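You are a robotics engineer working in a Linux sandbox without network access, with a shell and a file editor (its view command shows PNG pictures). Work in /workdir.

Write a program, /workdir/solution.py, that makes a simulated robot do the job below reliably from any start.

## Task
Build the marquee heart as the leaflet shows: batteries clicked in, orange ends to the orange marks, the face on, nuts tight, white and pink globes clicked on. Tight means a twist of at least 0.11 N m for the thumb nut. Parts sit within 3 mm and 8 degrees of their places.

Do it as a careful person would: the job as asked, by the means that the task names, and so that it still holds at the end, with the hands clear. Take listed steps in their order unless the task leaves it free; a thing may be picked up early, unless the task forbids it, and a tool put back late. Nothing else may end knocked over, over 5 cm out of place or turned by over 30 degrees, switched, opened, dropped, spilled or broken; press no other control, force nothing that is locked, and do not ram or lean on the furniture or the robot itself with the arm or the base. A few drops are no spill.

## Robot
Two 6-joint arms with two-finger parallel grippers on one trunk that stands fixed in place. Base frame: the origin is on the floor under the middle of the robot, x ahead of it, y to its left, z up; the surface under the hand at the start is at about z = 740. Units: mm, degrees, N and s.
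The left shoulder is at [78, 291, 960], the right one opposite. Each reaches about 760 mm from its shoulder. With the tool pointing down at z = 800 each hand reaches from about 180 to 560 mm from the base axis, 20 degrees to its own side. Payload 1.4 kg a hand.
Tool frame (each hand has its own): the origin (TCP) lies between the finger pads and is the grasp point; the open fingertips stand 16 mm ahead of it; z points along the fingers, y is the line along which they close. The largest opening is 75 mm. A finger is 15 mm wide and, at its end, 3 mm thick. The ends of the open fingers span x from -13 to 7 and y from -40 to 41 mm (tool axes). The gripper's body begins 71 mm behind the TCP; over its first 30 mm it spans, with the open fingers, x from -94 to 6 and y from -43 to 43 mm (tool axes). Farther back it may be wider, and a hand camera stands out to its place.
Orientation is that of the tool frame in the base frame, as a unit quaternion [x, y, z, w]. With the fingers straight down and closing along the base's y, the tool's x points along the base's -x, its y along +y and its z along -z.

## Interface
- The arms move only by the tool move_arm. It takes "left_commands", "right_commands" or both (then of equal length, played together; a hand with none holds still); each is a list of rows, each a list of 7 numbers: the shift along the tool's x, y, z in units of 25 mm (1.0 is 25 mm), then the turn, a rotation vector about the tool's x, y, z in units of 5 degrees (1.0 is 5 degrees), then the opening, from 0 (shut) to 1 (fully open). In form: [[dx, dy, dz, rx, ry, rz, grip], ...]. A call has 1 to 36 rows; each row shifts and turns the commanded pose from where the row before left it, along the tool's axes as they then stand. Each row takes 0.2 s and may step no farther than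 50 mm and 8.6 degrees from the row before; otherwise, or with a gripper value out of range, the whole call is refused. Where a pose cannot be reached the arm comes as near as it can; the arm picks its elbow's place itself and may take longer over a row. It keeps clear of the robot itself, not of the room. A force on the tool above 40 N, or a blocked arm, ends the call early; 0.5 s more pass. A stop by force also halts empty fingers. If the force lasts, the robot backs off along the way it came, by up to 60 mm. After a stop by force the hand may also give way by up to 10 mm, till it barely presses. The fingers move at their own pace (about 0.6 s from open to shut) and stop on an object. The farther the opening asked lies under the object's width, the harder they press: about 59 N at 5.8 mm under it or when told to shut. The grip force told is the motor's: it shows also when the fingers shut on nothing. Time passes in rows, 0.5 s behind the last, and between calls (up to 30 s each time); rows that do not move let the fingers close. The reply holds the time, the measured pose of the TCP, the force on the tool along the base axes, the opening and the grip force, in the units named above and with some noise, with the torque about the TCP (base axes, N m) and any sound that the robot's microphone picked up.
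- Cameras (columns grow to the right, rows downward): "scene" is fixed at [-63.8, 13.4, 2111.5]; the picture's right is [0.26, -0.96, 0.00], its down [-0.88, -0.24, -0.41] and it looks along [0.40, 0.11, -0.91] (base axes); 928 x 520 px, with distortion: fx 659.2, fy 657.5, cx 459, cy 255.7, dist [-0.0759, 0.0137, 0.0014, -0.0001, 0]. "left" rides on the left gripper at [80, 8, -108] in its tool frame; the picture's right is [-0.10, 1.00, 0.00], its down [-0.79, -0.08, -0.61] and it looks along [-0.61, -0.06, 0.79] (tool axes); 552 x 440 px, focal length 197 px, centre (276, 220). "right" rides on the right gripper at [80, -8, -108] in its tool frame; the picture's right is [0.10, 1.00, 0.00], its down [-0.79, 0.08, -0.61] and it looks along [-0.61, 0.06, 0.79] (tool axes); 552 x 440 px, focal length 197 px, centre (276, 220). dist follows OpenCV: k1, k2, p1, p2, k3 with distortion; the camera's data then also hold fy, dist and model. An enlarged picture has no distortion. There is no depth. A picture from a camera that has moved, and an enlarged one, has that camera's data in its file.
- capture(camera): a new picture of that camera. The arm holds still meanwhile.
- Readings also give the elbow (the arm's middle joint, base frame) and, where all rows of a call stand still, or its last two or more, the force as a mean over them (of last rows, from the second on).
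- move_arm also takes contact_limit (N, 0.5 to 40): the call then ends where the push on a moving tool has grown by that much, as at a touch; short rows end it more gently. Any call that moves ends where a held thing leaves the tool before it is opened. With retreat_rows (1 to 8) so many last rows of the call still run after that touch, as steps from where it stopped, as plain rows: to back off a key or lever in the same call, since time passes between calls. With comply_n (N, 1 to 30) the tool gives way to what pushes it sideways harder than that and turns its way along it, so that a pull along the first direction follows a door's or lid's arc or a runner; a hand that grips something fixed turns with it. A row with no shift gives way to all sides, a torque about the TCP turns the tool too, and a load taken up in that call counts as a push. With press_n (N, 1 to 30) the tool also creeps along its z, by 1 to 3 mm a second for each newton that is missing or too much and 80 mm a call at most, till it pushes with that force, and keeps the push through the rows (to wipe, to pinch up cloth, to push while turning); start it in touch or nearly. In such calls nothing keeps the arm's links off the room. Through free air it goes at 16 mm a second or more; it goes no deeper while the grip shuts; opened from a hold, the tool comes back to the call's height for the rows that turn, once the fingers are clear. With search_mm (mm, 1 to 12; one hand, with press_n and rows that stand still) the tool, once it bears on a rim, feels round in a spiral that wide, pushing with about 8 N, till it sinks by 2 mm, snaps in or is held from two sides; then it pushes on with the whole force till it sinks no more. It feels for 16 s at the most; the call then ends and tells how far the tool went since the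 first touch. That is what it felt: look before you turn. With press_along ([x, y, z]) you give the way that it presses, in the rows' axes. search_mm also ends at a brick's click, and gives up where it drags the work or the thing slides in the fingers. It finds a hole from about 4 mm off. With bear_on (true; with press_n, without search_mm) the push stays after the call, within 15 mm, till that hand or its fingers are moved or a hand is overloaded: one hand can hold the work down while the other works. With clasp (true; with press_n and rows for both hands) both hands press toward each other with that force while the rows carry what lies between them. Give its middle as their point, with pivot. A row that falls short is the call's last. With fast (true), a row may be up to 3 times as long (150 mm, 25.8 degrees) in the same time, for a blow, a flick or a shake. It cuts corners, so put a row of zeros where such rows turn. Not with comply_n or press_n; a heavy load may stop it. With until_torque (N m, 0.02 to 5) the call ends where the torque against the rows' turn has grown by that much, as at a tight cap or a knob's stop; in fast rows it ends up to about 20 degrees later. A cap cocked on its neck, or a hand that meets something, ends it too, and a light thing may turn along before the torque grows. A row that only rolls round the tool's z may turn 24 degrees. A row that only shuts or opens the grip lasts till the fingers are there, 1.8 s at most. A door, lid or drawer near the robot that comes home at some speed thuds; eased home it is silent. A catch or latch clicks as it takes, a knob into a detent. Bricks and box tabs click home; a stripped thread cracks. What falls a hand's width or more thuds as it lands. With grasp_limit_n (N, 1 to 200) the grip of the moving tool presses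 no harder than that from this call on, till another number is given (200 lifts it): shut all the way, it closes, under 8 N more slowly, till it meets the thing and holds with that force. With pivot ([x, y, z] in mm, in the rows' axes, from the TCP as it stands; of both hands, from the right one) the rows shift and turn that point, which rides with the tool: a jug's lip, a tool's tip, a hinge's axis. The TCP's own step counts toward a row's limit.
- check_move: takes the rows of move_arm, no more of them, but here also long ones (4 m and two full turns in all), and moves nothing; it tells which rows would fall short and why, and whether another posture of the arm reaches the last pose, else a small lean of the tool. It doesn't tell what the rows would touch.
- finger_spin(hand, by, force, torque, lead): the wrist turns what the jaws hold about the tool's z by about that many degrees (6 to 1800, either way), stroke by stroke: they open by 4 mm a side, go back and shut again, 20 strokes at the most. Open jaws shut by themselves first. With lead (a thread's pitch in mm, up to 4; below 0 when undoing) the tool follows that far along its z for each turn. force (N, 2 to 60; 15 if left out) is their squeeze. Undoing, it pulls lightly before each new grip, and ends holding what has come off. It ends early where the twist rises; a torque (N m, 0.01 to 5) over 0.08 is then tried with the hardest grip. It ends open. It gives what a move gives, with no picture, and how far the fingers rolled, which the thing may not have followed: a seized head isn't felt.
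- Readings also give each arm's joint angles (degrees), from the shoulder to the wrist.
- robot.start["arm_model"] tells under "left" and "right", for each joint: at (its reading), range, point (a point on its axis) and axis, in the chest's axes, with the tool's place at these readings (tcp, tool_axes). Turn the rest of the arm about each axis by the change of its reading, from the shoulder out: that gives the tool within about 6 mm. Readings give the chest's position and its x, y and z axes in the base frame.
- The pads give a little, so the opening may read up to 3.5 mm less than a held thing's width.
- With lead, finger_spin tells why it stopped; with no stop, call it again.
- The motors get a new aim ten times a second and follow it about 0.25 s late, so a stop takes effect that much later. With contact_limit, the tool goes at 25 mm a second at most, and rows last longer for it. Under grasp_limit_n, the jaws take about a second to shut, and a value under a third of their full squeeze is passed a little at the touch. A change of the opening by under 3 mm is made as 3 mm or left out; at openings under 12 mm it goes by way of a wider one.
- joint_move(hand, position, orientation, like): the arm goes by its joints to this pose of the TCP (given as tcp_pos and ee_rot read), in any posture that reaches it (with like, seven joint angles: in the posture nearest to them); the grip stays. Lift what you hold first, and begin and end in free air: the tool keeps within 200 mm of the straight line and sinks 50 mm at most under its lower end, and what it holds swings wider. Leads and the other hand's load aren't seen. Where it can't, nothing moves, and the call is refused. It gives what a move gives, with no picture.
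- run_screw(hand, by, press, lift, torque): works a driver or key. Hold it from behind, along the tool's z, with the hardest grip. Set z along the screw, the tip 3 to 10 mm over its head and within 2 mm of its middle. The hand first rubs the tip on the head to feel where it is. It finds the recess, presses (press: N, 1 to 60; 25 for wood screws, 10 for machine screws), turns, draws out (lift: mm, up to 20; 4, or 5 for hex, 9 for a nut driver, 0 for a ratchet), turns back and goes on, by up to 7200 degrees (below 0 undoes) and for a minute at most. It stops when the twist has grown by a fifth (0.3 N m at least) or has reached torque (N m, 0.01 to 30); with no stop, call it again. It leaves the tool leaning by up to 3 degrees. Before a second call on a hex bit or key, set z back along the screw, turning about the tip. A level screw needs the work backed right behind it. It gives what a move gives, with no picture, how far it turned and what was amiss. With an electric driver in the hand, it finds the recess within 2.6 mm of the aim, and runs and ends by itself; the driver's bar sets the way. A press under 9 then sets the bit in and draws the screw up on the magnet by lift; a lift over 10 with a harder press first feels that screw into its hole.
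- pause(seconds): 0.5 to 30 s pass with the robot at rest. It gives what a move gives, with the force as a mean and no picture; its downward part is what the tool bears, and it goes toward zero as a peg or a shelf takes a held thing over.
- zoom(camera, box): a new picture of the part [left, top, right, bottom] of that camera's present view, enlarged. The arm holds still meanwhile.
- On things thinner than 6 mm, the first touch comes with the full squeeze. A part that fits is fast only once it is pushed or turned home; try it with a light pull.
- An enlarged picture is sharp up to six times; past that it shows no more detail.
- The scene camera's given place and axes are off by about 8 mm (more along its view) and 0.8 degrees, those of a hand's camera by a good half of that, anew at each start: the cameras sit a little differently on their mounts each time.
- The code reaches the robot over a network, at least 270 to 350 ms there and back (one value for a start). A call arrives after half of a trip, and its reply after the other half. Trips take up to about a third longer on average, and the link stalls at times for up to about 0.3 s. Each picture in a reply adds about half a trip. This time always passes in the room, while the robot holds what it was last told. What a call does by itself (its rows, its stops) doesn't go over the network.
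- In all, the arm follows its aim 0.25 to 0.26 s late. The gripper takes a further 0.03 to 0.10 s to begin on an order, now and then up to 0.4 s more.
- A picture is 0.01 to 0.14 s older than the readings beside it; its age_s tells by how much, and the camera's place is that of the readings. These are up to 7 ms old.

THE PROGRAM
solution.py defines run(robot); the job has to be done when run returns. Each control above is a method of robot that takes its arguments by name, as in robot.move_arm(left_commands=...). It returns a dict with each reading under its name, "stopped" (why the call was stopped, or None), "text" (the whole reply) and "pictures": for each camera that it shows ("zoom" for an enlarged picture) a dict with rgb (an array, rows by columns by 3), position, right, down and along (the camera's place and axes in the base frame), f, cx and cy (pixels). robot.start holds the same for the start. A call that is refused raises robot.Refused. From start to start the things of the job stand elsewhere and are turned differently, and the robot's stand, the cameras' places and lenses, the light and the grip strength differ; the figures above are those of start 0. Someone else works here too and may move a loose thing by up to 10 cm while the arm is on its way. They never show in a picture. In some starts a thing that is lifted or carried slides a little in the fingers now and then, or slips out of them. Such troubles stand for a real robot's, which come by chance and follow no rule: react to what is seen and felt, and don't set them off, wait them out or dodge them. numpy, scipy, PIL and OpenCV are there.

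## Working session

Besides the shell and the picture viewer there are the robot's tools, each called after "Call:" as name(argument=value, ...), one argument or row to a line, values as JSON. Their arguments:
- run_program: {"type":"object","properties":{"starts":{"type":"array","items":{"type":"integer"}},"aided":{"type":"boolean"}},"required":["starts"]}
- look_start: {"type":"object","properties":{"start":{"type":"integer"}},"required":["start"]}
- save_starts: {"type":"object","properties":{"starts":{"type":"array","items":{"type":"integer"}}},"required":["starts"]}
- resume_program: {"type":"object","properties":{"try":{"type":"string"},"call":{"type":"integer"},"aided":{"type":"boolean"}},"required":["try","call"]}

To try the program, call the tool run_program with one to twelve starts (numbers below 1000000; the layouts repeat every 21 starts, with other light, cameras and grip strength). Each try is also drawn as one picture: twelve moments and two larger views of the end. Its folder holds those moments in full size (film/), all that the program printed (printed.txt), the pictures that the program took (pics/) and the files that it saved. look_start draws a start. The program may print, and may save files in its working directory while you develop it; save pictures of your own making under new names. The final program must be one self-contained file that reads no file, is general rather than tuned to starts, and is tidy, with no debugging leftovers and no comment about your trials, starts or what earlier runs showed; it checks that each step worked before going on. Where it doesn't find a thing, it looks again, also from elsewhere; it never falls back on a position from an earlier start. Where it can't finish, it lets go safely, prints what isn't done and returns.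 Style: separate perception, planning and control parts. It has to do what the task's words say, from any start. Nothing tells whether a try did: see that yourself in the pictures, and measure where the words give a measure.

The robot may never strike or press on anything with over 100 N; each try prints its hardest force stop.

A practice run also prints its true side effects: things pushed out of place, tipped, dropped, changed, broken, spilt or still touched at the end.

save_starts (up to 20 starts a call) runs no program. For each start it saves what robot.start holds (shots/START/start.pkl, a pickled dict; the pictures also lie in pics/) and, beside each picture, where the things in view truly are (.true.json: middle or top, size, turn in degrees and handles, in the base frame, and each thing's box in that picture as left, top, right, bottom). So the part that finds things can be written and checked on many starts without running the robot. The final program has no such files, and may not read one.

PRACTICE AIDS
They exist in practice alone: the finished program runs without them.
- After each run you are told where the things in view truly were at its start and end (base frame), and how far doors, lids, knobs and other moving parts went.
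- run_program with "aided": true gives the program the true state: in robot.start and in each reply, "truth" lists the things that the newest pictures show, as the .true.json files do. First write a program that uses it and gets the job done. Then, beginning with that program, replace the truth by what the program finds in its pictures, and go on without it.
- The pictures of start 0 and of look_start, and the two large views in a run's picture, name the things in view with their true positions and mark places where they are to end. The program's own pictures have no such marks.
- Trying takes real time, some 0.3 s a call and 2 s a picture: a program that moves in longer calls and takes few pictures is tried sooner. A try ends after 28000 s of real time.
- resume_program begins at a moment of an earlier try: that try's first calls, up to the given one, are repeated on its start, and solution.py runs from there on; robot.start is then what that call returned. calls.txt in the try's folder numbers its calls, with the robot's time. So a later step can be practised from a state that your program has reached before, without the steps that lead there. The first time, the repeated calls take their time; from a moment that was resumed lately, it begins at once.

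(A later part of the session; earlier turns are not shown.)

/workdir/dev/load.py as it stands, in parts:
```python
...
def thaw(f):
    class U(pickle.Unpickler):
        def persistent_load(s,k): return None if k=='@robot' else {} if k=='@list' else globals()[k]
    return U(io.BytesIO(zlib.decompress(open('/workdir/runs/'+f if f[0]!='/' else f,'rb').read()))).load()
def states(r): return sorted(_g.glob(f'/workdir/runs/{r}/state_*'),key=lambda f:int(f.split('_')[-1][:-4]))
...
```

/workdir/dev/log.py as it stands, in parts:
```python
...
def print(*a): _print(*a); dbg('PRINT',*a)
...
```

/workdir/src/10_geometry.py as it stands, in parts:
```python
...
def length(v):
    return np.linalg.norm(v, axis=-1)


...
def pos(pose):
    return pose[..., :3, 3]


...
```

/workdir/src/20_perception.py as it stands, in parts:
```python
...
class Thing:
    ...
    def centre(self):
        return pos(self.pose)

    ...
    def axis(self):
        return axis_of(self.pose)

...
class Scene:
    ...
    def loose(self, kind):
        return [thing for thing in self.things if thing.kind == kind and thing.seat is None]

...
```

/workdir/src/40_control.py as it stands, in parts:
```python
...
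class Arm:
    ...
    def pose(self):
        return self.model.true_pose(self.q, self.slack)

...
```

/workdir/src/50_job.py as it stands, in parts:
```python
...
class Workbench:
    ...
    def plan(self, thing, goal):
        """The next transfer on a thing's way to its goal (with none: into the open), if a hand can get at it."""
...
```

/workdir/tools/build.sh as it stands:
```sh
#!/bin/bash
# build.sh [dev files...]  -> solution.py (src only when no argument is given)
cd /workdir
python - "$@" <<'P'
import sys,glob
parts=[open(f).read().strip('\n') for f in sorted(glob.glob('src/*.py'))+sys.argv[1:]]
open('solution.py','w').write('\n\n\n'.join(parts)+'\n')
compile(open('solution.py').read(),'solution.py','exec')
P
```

```bash
cd /workdir && cat src/10_geometry.py; cat dev/load.py dev/log.py
```

```text
"""Builds the marquee heart: batteries, face, thumb nuts, white globes, pink globes.

Parts of this file: geometry and models, perception, planning, control, the job.
Lengths are in mm, angles in radians, and poses are 4 x 4 matrices in the base frame.
"""
from contextlib import suppress
from dataclasses import dataclass, field
from functools import cache
from itertools import product

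import cv2
import numpy as np
from scipy import ndimage
from scipy.optimize import least_squares
from scipy.spatial.transform import Rotation

cv2.setNumThreads(1)

# ======================================================================================
# Geometry and models
# ======================================================================================

DEG = np.pi / 180
X, Y, Z = np.eye(3)
ORIGIN = np.zeros(3)
TABLE = 740.0
GRID_ORIGIN, GRID_SHAPE = np.array([60, -680]), (840, 1480)  # maps of the table: 1 mm cells, x by y
GRID = np.int16(np.stack(np.indices(GRID_SHAPE), -1) + GRID_ORIGIN)
WALL = 255  # on a map, this height stands for any height


def length(v):
    return np.linalg.norm(v, axis=-1)


def unit(v):
    v = np.asarray(v, float)
    return v / np.maximum(length(v), 1e-9)[..., None]


def turn(vector):
    """Rotation matrices of rotation vectors."""
    vector = np.asarray(vector, float)
    return Rotation.from_rotvec(vector.reshape(-1, 3)).as_matrix().reshape(*vector.shape[:-1], 3, 3)


def about(axis, angle):
    return turn(np.asarray(angle, float)[..., None] * axis)


def turn_vector(rotation):
    return Rotation.from_matrix(rotation.reshape(-1, 3, 3)).as_rotvec().reshape(rotation.shape[:-1])


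def angle_between(a, b):
    return np.arctan2(length(np.cross(a, b)), np.sum(a * b, -1))


def swing(a, b):
    """The shortest rotation that takes direction a to direction b."""
    return about(unit(np.cross(a, b)), angle_between(a, b))


def frame(rotation=np.eye(3), position=(0, 0, 0)):
    position = np.asarray(position, float)
    pose = np.zeros(np.broadcast_shapes(rotation.shape[:-2], position.shape[:-1]) + (4, 4))
    pose[..., :3, :3], pose[..., :3, 3], pose[..., 3, 3] = rotation, position, 1
    return pose


def frame_along(axis, position):
    """A pose whose z is the given axis and whose y is level."""
    axis = unit(axis)
    side = unit(np.cross(Z, axis + 1e-6 * X))
    return frame(np.stack([np.cross(side, axis), side, axis], -1), position)


def rot(pose):
    return pose[..., :3, :3]


def pos(pose):
    return pose[..., :3, 3]


def axis_of(pose):
    return pose[..., :3, 2]


def yaw_of(pose):
    return np.arctan2(pose[..., 1, 0], pose[..., 0, 0])


def inverse(pose):
    back = np.swapaxes(rot(pose), -1, -2)
    return frame(back, -(back @ pos(pose)[..., None])[..., 0])


def shifted(pose, offset):
    return frame(rot(pose), pos(pose) + offset)


def nudged(pose, twist):
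    """The pose shifted by twist[:3] and turned about its own origin by twist[3:]."""
    return frame(turn(twist[..., 3:]) @ rot(pose), pos(pose) + twist[..., :3])


def twist_between(start, end):
    return np.concatenate([pos(end) - pos(start),
                           turn_vector(rot(end) @ np.swapaxes(rot(start), -1, -2))], -1)


def carry(pose, points):
    """Points given in a pose's own frame (or in each of many poses), in the outer frame."""
    points = np.asarray(points, float)
    if points.ndim == 1:
        return rot(pose) @ points + pos(pose)
    return points @ np.swapaxes(rot(pose), -1, -2) + pos(pose)[..., None, :]


def at_height(xy, z):
    xy = np.asarray(xy, float)[..., :2]
    return np.concatenate([xy, np.broadcast_to(z, xy.shape[:-1])[..., None]], -1)


def on_map(layer, points):
    cells = np.round(np.asarray(points)[..., :2] - GRID_ORIGIN).astype(int)
    return layer.ravel()[np.ravel_multi_index((cells[..., 0], cells[..., 1]), GRID_SHAPE, mode="clip")]


def in_trunk(points):
    """Which points are over the room that the robot keeps free round its trunk and shoulders."""
    return points[..., 0] < np.interp(np.abs(points[..., 1]), (190, 260, 360, 400), (160, 105, 105, 0))


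def circle(count):
    angles = np.arange(count) * 2 * np.pi / count
    return np.c_[np.cos(angles), np.sin(angles)]


def lathe(*rings, centre=(0, 0), count=28):
    """Corner points of a convex solid of revolution with these (radius, z) rings."""
    return np.concatenate([at_height(circle(count) * r + centre, z) for r, z in rings])


def block(xs, ys, zs):
    return np.array(list(product(xs, ys, zs)), float)


def prism(corners, low, high):
    return np.r_[at_height(corners, low), at_height(corners, high)]


def mirrored(half):
    """Completes the right half of a heart figure, listed from the tip to the notch."""
    return np.array(half + [(-x, y) for x, y in half[::-1] if x > 0])


def along_polygon(corners, spacing):
    """Points along an anticlockwise polygon, with its outward normals."""
    points, normals = [], []
    for a, b in zip(corners, np.roll(corners, -1, 0)):
        count = max(1, round(length(b - a) / spacing))
        points += [a + (b - a) * (i + 0.5) / count for i in range(count)]
        normals += [unit([b[1] - a[1], a[0] - b[0]])] * count
    return np.array(points), np.array(normals)


# The kit. Box and face have their origin in the middle of the underside and the tip toward -y.
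LOBE = (52.06, 39.11) + 65.94 * circle(24)[np.arange(-3, 10)]
OUTLINE = mirrored([(0.0, -109.2), (6.85, -106.46), *LOBE, (0.0, 78.75)])
POSTS = mirrored([(0.0, -74.35), (30.45, -41.54), (60.92, -8.72), (88.37, 26.21), (78.54, 67.23),
                  (36.98, 74.42), (0.0, 51.88)])
STUDS = np.array([(0.0, -33.0), (52.05, 33.05), (-52.05, 33.05)])
HOLDERS = np.array([(0.0, -8.0), (0.0, 27.8)])
BOX_WALL, BOX_FLOOR, BOX_HEIGHT = 3.8, 5.0, 26.8
FACE_WALL, FACE_PLATE, FACE_HEIGHT = 3.8, 4.0, 18.0
DECK = BOX_HEIGHT + FACE_PLATE
POST_RADIUS, POST_SHOULDER, POST_TIP_RADIUS, POST_TOP = 4.6, 36.8, 2.5, 39.3
LED_RADIUS, LED_TOP = 2.6, 39.8
STUD_RADIUS, STUD_TOP, THREAD_LENGTH, THREAD_PITCH = 3.0, 37.8, 5.0, 1.0
POST_HOLE, STUD_HOLE = 5.43, 3.56
HOLDER_FLOOR, HOLDER_TOP, HOLDER_GAP, HOLDER_END = 7.8, 18.8, 12.5, 29.0

# Loose parts have their z along their axis: a globe's from the neck to the ball (origin in the
# middle of the ball), a nut's from the hub to the head (origin in the middle of the head), a
# battery's toward its orange end.
PARTS = {"battery": 2, "nut": 3, "white globe": 6, "pink globe": 6}
BALL, NECK_RADIUS, NECK_END = 12.58, 7.72, 19.6
NUT_RADIUS, NUT_HALF, NUT_BORE, HUB_RADIUS, HUB_END = 10.48, 4.9, 3.2, 7.2, 9.9
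CELL_RADIUS, CELL_HALF, CELL_BAND = 6.93, 24.4, 9.0
BOARD_HEIGHT, PEG_HEIGHT = 8.0, 6.0

# The hand, in the tool frame.
FULL_OPENING = 75.0
TOOL_DOWN = np.diag([-1.0, 1.0, -1.0])


def finger_section(z):
    """A finger's least x and its thickness at this z."""
    return -4.5 - 0.85 * (16 - z), np.interp(z, (-54, -10, 16), (23, 7, 3))


def hand_solids(opening):
    """Corner points of the convex pieces of the hand that its own camera can see."""
    solids = [block((-94, 8), (-47, 47), (-63, -95)), block((-74, -14), (-30, 30), (-90, -150))]
    for side, span in product((-1, 1), ((16, -10), (-10, -54, -70))):
        corners = []
        for z in span:
            back, thick = finger_section(z)
            corners += product((back, 6), (side * opening / 2, side * (opening / 2 + thick)), [z])
        solids.append(np.array(corners))
    return solids


class ArmModel:
    """Kinematics of one arm, with the errors of its readings and of its camera's mount.

    Joints: base, shoulder, elbow, wrist pitch, wrist yaw, roll.
    """

    LOW = np.array([-120, -88, 2, -88, -88, -118]) * DEG
    HIGH = np.array([120, 118, 175, 88, 88, 118]) * DEG
    BACKLASH = np.array([0.13, 0.01, 0.01, 0.02, 0.06, 0.01]) * DEG
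    SAG = np.array([0, 0.06, 0.02, 0.47, 0.65, 0]) * DEG  # per N m of gravity
    STIFFNESS = np.array([75, 75, 75, 19, 11, 9.0])  # N m per radian
    LINKS = np.array([(20, 0, 0), (0, 0, 264), (-60, 0, 245), (0, 0, 74), (0, 0, 0), (44, 0, 166.3)])
    AXES = np.array([Z, Y, Y, Y, -X, Z])
    MASSES = ((1, 1.4, (0, 0, 132)), (2, 1.0, (-30, 0, 122)), (3, 0.47, (0, 0, 37)),
              (4, 1.1, (0, 0, 59)))  # link, kg, centre
    # Expected size of the errors: joint zeros, sag, the camera's shift and turn, the base's.
    SPREAD = np.r_[np.array([0.5, 1, 1, 3, 1.5, 3, 0.03, 0.06, 0.12, 0.3]) * DEG,
                   [7.0] * 3, [0.4 * DEG] * 3, 14, 6, 4, np.array([0.3, 1, 0.1]) * DEG]

    def __init__(self, hand, start):
        self.hand = hand
        self.sign = 1 if hand == "left" else -1
        points = np.array(start["arm_model"][hand]["point"])
        self.nominal_base = frame(position=np.round(start["chest position"]) + at_height(points[0], points[1][2]))
        picture = start["pictures"][hand]
        self.home = np.array([25 * self.sign, -15, 108, 76, 0, 0]) * DEG  # out of the other arm's way
        self.errors = np.zeros(len(self.SPREAD))
        self.nominal_mount = inverse(self.read_pose(start)) @ camera_pose(picture)

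    @property
    def base(self):
        return nudged(self.nominal_base, self.errors[16:22])

    @property
    def mount(self):
        return nudged(self.nominal_mount, self.errors[10:16])

    def chain(self, q, base):
        """Place and rotation of each link, and the pose of the tool."""
        place, rotation = np.broadcast_to(pos(base), q.shape[:-1] + (3,)), rot(base)
        turns = turn(q[..., None] * self.AXES)
        places, rotations = [], []
        for i, link in enumerate(self.LINKS):
            rotation = rotation @ turns[..., i, :, :]
            places.append(place)
            rotations.append(rotation)
            place = place + rotation @ link
        return np.stack(places, -2), np.stack(rotations, -3), frame(rotation, place)

    def forward(self, q):
        return self.chain(q, self.base)[2]

    def jacobian(self, q, point):
        places, rotations, _ = self.chain(q, self.nominal_base)
        axes = (rotations @ self.AXES[..., None])[..., 0]
        return np.swapaxes(np.concatenate([np.cross(axes, point[..., None, :] - places), axes], -1), -1, -2)

    def overreach(self, q, point, wrench):
        """How far beyond their places the joints are commanded to put a force and a torque on a point."""
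        torques = (wrench * np.repeat([1e-3, 1], 3))[..., None, :] @ self.jacobian(q, point)
        return torques[..., 0, :] * (1 / self.STIFFNESS + self.SAG)

    def solve(self, pose):
        """Joint angles for tool poses; toward those that are out of reach, the arm is all but stretched."""
        pose = inverse(self.base) @ pose
        wrist = carry(pose, -self.LINKS[5])
        heading = np.arctan2(wrist[..., 1], wrist[..., 0])
        local = about(Z, -heading) @ rot(pose)
        yaw = np.arcsin(np.clip(local[..., 1, 2], -1, 1))
        pitch = np.arctan2(local[..., 0, 2], local[..., 2, 2]) % (2 * np.pi)
        roll = np.arctan2(local[..., 1, 0], local[..., 1, 1])
        out = length(wrist[..., :2]) - self.LINKS[0, 0] - self.LINKS[3, 2] * np.sin(pitch)
        up = wrist[..., 2] - self.LINKS[3, 2] * np.cos(pitch)
        upper, fore = length(self.LINKS[1:3])
        bend = np.arccos(np.clip((out ** 2 + up ** 2 - upper ** 2 - fore ** 2) / (2 * upper * fore), -1, 0.98))
        shoulder = np.arctan2(out, up) - np.arctan2(fore * np.sin(bend), upper + fore * np.cos(bend))
        elbow = bend - np.arctan2(self.LINKS[2, 0], self.LINKS[2, 2])
        return np.stack([heading, shoulder, elbow, pitch - shoulder - elbow, yaw, roll], -1)

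    def leeway(self, pose):
        """Degrees left to the nearest joint limit or to the stretched arm; below 0 if out of reach."""
        q, zeros = self.solve(pose), self.errors[:6]
        room = np.minimum(q - self.LOW - zeros.clip(min=0), self.HIGH + zeros.clip(max=0) - q) / DEG
        room[..., 2] = np.minimum(room[..., 2], (q[..., 2] / DEG - 27) / 3)
        return room.min(-1)

    def deviation(self, q, slack):
        """True minus read joint angles. slack (-1 to 1) is the side of the backlash taken up."""
        places, rotations, _ = self.chain(q, self.base)
        axes = (rotations @ self.AXES[..., None])[..., 0]
        torque = np.zeros(q.shape)
        for link, mass, centre in self.MASSES:
            lever = (places[..., link, :] + rotations[..., link, :, :] @ centre)[..., None, :] - places
            moment = lever[..., 0] * axes[..., 1] - lever[..., 1] * axes[..., 0]
            torque += 9.81e-3 * mass * moment * (np.arange(6) <= link)
        sag = self.SAG + np.r_[0, self.errors[6:10], 0]
        return self.errors[:6] + sag * torque - self.BACKLASH * slack

    def true_pose(self, q, slack):
        return self.forward(q + self.deviation(q, slack))

    def read_pose(self, reply):
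        rotation = Rotation.from_quat(reply[self.hand + "_ee_rot"]).as_matrix()
        return frame(rotation, reply[self.hand + "_tcp_pos"])

    def read_joints(self, reply):
        """Joint angles from all the rounded readings together."""
        told = np.array(reply[self.hand + "_joint angles"])
        q = np.array([-self.sign * told[0], told[1], told[3], told[4],
                      self.sign * (told[5] - 90), -self.sign * told[6]]) * DEG
        places, _, tool = self.chain(q, self.nominal_base)
        elbow = self.jacobian(q, places[2])[:3] * (np.arange(6) < 2)
        slopes = np.r_[self.jacobian(q, pos(tool)), elbow, np.eye(6)]
        misses = np.r_[twist_between(tool, self.read_pose(reply)),
                       reply[self.hand + "_elbow"] - places[2], np.zeros(6)]
        noise = np.repeat([0.1, 0.04 * DEG, 0.1, 0.04 * DEG, 0.04 * DEG], 3)
        return q + np.linalg.lstsq(slopes / noise[:, None], misses / noise, rcond=None)[0]


def camera_pose(picture):
    axes = np.array([picture["right"], picture["down"], picture["along"]], float).T
    return frame(Rotation.from_matrix(axes).as_matrix(), picture["position"])


import glob as _g
for _f in sorted(_g.glob('/workdir/src/*.py')): exec(compile(open(_f).read(),_f,'exec'))
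import pickle, json, time, os, sys
from PIL import Image
np.set_printoptions(precision=2,suppress=True,linewidth=200)
def load_run(run,calibrated=False):
    d='/workdir/runs/'+run; log=pickle.load(open(d+'/log.pkl','rb')); st=log[0]['reply']
    models={h:ArmModel(h,st) for h in ('left','right')}; views=[]
    for n,e in enumerate(log):
        if 'view' in e:
            if calibrated is True or calibrated is False or n in calibrated: views.append(load_view(run,log,n,None if calibrated else models))
    return log,models,views
def load_view(run,log,n,models=None):
    e=log[n]; w=e['view']; (k,p),=e['reply']['pictures'].items(); p=dict(p)
    files=sorted((f for f in os.listdir(f'/workdir/runs/{run}/pics') if f.endswith('.png')),key=lambda f:int(f.split('_')[0]))
    files=[f for f in files if int(f.split('_')[0])>0]; i=sum(len(x['reply']['pictures']) for x in log[1:n])
    p['rgb']=np.array(Image.open(f'/workdir/runs/{run}/pics/{files[i]}'))
    if models: m=models[w['hand']]
    else: m=ArmModel(w['hand'],log[0]['reply']); m.errors=w['errors']
    v=View(p,grey_of(np.array(Image.open(f'/workdir/runs/{run}/pics/000_{m.hand}.png'))),m,w['q'],w['slack'],w['opening']); v.n=n; v.tag=e['tag']; v.truth=e['reply'].get('truth'); v.run=run; return v
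def sheet(images,out,cols=3,scale=1.0):
    h,w=images[0].shape[:2]; images=[np.ascontiguousarray(i if i.ndim==3 else np.dstack([i]*3)).astype(np.uint8) for i in images]
    images=[cv2.resize(i,(int(w*scale),int(h*scale)),interpolation=cv2.INTER_AREA) for i in images]
    images+=[images[0]*0]*(-len(images)%cols)
    Image.fromarray(np.vstack([np.hstack(images[i:i+cols]) for i in range(0,len(images),cols)])).save(out)
RUNS=['011_start%d'%s for s in (0,3,8,17,26,31,35)]
def draw(v,items,others=()):
    im=np.ascontiguousarray(v.rgb.copy())
    for kind,pose in items:
        p,n,w=SHAPES[kind].edges(v,pose,others)
        for u in v.project(p): cv2.circle(im,tuple(np.round(u*8).astype(int)),8,(0,255,0),-1,cv2.LINE_AA,3)
    return im
def true_heart(log,name):
    t=[t for t in log[0]['reply']['truth'] if name in t['name']][0]
    return frame(about(Z,t['yaw']*DEG),at_height(t['centre'],TABLE))
def calib_run(r):
    log,M,V=load_run(r); S={'box':[],'face':[]}; raw=[]
    for v in V:
        if v.tag in('box','face'):
            s=find_heart(v,v.tag,pos(true_heart(log,v.tag)),120); raw.append(round(s.share,2))
            if s.share>0.5: S[v.tag].append(s)
    P=calibrate(list(M.values()),list(S.values()))
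    for v in V: v.place()
    S={k:[fit([v],SHAPES[k],p,spread_of(3,3,1,1)) for v in V if v.tag==k] for k,p in zip(S,P)}
    P=calibrate(list(M.values()),list(S.values()))
    for v in V: v.place()
    return log,M,V,S,P,raw
def cal_run(r):
    log,M,V=load_run(r); E,P=pickle.load(open('/workdir/dev/CAL.pkl','rb'))[r]
    for h in M: M[h].errors=E[h]
    for v in V: v.place()
    return log,M,V,P
CRUNS=[r for r in RUNS if not r.endswith('t8')]
import io,zlib,re
def thaw(f):
    class U(pickle.Unpickler):
        def persistent_load(s,k): return None if k=='@robot' else {} if k=='@list' else globals()[k]
    return U(io.BytesIO(zlib.decompress(open('/workdir/runs/'+f if f[0]!='/' else f,'rb').read()))).load()
def states(r): return sorted(_g.glob(f'/workdir/runs/{r}/state_*'),key=lambda f:int(f.split('_')[-1][:-4]))
def log_of(r): return pickle.load(open(f'/workdir/runs/{r}/log.pkl','rb'))
import pickle, time, traceback
np.set_printoptions(precision=2,suppress=True,linewidth=200)
LOG=[]; TAG=[None]
def dbg(*a):
    with open('dbg.txt','a') as f: _print(f'[{len(LOG)-1}]',*a,file=f)
class Log:
    def __init__(s,robot): s.r=robot; s.start=robot.start; s.Refused=robot.Refused; s.add('start',{},robot.start)
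    def add(s,n,k,r):
        d=dict(r); d['pictures']={c:{a:b for a,b in p.items() if a!='rgb'} for c,p in (r.get('pictures') or {}).items()}
        LOG.append(dict(name=n,args=k,reply=d,tag=TAG[0],real=time.time()))
        if r.get('stopped'): dbg('STOPPED',r['stopped'])
        for key in r:
            if 'sound' in key or 'heard' in key: dbg('SOUND',r[key])
        if len(LOG)%50==0: s.save()
    def __getattr__(s,n):
        def f(**k):
            r=getattr(s.r,n)(**k); s.add(n,k,r); return r
        return f
    def save(s): pickle.dump(LOG,open('log.pkl','wb'))
_note=Arm.note
def _note2(s,r): s.reply=r; _note(s,r)
Arm.note=_note2
_look=Arm.look
def _look2(s,*a,**k):
    v=_look(s,*a,**k); v.n=len(LOG)-1
    LOG[-1]['view']=dict(hand=s.hand,q=v.q,slack=v.slack,opening=v.opening,errors=s.model.errors.copy()); return v
Arm.look=_look2
_follow=Arm.follow
def _follow2(s,poses,*a,**k):
    r=_follow(s,poses,*a,**k); e=twist_between(np.asarray(poses)[-1],s.pose)
    LOG[-1]['move']=dict(hand=s.hand,miss=e,friction=s.friction.copy(),aim=s.aim,q=s.q,pose=s.pose,goal=np.asarray(poses)[-1]); return r
Arm.follow=_follow2
import io,zlib,base64
class _P(pickle.Pickler):
    def persistent_id(s,o):
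        if isinstance(o,type) and globals().get(o.__name__) is o and o.__module__==Log.__module__: return o.__name__
        if isinstance(o,Log): return '@robot'
        if isinstance(o,dict) and o and isinstance(next(iter(o)),View): return '@list'
def thaw(b,robot=None):
    class U(pickle.Unpickler):
        def persistent_load(s,k): return robot if k=='@robot' else {} if k=='@list' else globals()[k]
    j=U(io.BytesIO(zlib.decompress(b))).load()
    for t in j.scene.things: t.views={}
    return j
_do=Job.do
def _do2(s,step):
    if step.done: return
    f=io.BytesIO(); _P(f).dump(s); open(f'state_{CALL0+len(LOG)-1}.bin','wb').write(zlib.compress(f.getvalue()))
    dbg('=====',step.name,'call',CALL0+len(LOG)-1,'t',s.arm.reply['time']); _do(s,step)
Job.do=_do2
CALL0=0; STATE=None
_print=print
def print(*a): _print(*a); dbg('PRINT',*a)
_run=run
def run(robot):
    robot=Log(robot)
    if STATE:
        Job.__init__=lambda s,r:s.__dict__.update(thaw(base64.b64decode(STATE),r).__dict__); Job.prepare=lambda s:None
    try: globals().get('main',_run)(robot)
    except Exception as e: dbg(traceback.format_exc()); print("CRASH",repr(e))
    finally: robot.save()
def brief(P): return f'{pos(P).round(1)} ax {axis_of(P).round(3)}'
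def _wrap(cls,name,after):
    f=getattr(cls,name,None)
    if f is None: return
    def g(s,*a,**k):
        r=f(s,*a,**k); after(s,r,*a,**k); return r
    setattr(cls,name,g)
def _truth(kind,c):
    T=[t for t in LOG[-1]['reply'].get('truth') or [] if kind in t['name']]
    if T: t=min(T,key=lambda t:length(c-t['centre'])); return f"true {t['centre']} tilt {t['tilt']} yaw {t['yaw']}"
    return ''
_wrap(Workbench,'refresh',lambda s,r,t:dbg('refresh',t.kind,r,brief(t.pose),f'q{t.quality:.2f}',len(t.views),_truth(t.kind,t.centre)))
_wrap(Workbench,'measure_hold',lambda s,r,*a:dbg('hold',brief(s.hold),r and f'q{r.share:.2f} n{r.count}',_truth(s.held.kind,pos(s.arm.pose))))
_wrap(Workbench,'measure',lambda s,r,k,p,*a:dbg('measure',k,(twist_between(p,r.pose)/[1,1,1,DEG,DEG,DEG]).round(2),f'q{r.share:.2f} n{r.count}'))
_wrap(Arm,'set_fingers',lambda s,r,g,**k:dbg('fingers',g,'->',s.opening,s.reply[s.hand+'_grasp_force']))
_wrap(Arm,'push',lambda s,r,P,pt,W,*a,**k:dbg('push',W[-1],'off',(carry(s.pose,pt)-carry(np.reshape(P,(-1,4,4))[-1],pt)).round(1),'F',s.force,'M',s.torque,'w',s.opening))
_wrap(Arm,'settle',lambda s,r,P,pt,*a,**k:dbg('settle',(carry(s.pose,pt)-carry(P,pt)).round(2),(twist_between(P,s.pose)[3:]/DEG).round(2)))

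_wrap(Workbench,'plan',lambda s,r,t,*a:r and dbg('plan',t.kind,'LR'[r.arm],'pick',brief(r.pick),'place',brief(r.place),'last' if r.last else f'rest az {r.target[2,2]:.0f}'))
_wrap(Workbench,'get_ready',lambda s,r:dbg('stock',r,[(t.kind[0],*t.centre.round().astype(int).tolist(),round(float(t.axis[2]),1),round(float(t.quality),2)) for t in s.scene.parts]))
_wrap(Workbench,'search',lambda s,r,k,*a:dbg('SEARCH',k,a,[t.centre.round().tolist() for t in s.scene.loose(k)]))
_wrap(Job,'inspect',lambda s,r,st,*a:dbg('inspect',(r/[1,1,1,DEG,DEG,DEG]).round(1),_truth(st.kind,st.part.centre)))
_wrap(Job,'offset_from',lambda s,r,*a:dbg('offset',r.round(1)))
_init=Failed.__init__
def _init2(s,*a): _init(s,*a); dbg('FAILED',*a,'<',' '.join(f.name for f in traceback.extract_stack()[-2:-12:-1] if f.name!='g'))
Failed.__init__=_init2
```

```bash
cd /workdir && cat > /tmp/t3.py <<'E'
exec(open('/workdir/dev/load.py').read())
for r in sys.argv[1:]:
    st=states(r)
    for k in (0,6):
        if k>=len(st): continue
        j=thaw(st[k]); S=j.scene
        out=[]
        for kind,si in (('white globe',6),('pink globe',12)):
            for g in S.loose(kind):
                d=min(length((g.centre-pos(m.base))[:2]) for m in j.models)
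                if d<520 and length(g.centre[:2])<600: continue
                try: t=j.plan(g,S.box.pose@j.steps[si].seat)
                except Failed as e: t=str(e)
                out.append((kind[0],g.centre.round().tolist(),g.axis.round(1).tolist(),int(d),t if not isinstance(t,Transfer) else (int(t.arm),bool(t.last))))
        print(r,k)
        for o in out: print('   ',o)
E
OMP_NUM_THREADS=1 python /tmp/t3.py 021_start211 021_start215 2>&1 | tail -40; grep -n "FAILED\|stock" /tmp/dry1 /tmp/dry5 | cut -c1-900 | head; ls /tmp/dry1* 
```

```text
021_start211 0
    ('w', [514.0, -351.0, 753.0], [-0.6, 0.8, 0.2], 449, (1, False))
    ('w', [582.0, -124.0, 752.0], [-1.0, 0.1, 0.2], 542, (1, False))
    ('w', [665.0, -147.0, 751.0], [-0.8, -0.6, 0.0], 615, (1, False))
    ('p', [638.0, -207.0, 751.0], [-1.0, -0.1, -0.0], 577, (1, False))
    ('p', [641.0, -265.0, 751.0], [0.9, 0.4, 0.3], 574, (1, False))
    ('p', [559.0, 72.0, 753.0], [0.4, 0.9, 0.2], 555, (0, False))
021_start211 6
    ('w', [514.0, -351.0, 753.0], [-0.6, 0.8, 0.2], 449, (1, False))
    ('w', [582.0, -124.0, 752.0], [-1.0, 0.1, 0.2], 542, (1, False))
    ('w', [665.0, -147.0, 751.0], [-0.8, -0.6, 0.0], 615, (1, False))
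    ('p', [638.0, -207.0, 751.0], [-1.0, -0.1, -0.0], 577, (1, False))
    ('p', [641.0, -265.0, 751.0], [0.9, 0.4, 0.3], 574, (1, False))
    ('p', [559.0, 72.0, 753.0], [0.4, 0.9, 0.2], 555, (0, False))
021_start215 0
    ('w', [552.0, -12.0, 752.0], [-1.0, -0.1, 0.3], 562, (1, False))
    ('w', [555.0, 109.0, 752.0], [-0.7, -0.7, 0.1], 541, (0, False))
    ('p', [627.0, -266.0, 751.0], [-1.0, 0.1, 0.0], 557, (1, False))
    ('p', [651.0, -191.0, 751.0], [-1.0, 0.1, 0.0], 591, (1, False))
    ('p', [581.0, -112.0, 751.0], [1.0, -0.1, 0.0], 544, (1, False))
021_start215 6
    ('w', [552.0, -12.0, 752.0], [-1.0, -0.1, 0.3], 562, (1, False))
    ('w', [555.0, 109.0, 752.0], [-0.7, -0.7, 0.1], 541, (0, False))
    ('p', [627.0, -266.0, 751.0], [-1.0, 0.1, 0.0], 557, (1, False))
    ('p', [651.0, -191.0, 751.0], [-1.0, 0.1, 0.0], 591, (1, False))
    ('p', [581.0, -112.0, 751.0], [1.0, -0.1, 0.0], 544, (1, False))
/tmp/dry1:
dbg.txt
log.pkl
state_0.bin

/tmp/dry12:
dbg.txt
log.pkl
state_0.bingrep: /tmp/dry1: Is a directory
grep: /tmp/dry5: Is a directory
```

```bash
cd /workdir && tools/build.sh dev/log.py && python -c "import ast;ast.parse(open('solution.py').read())"
```

```text
(no output)
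```

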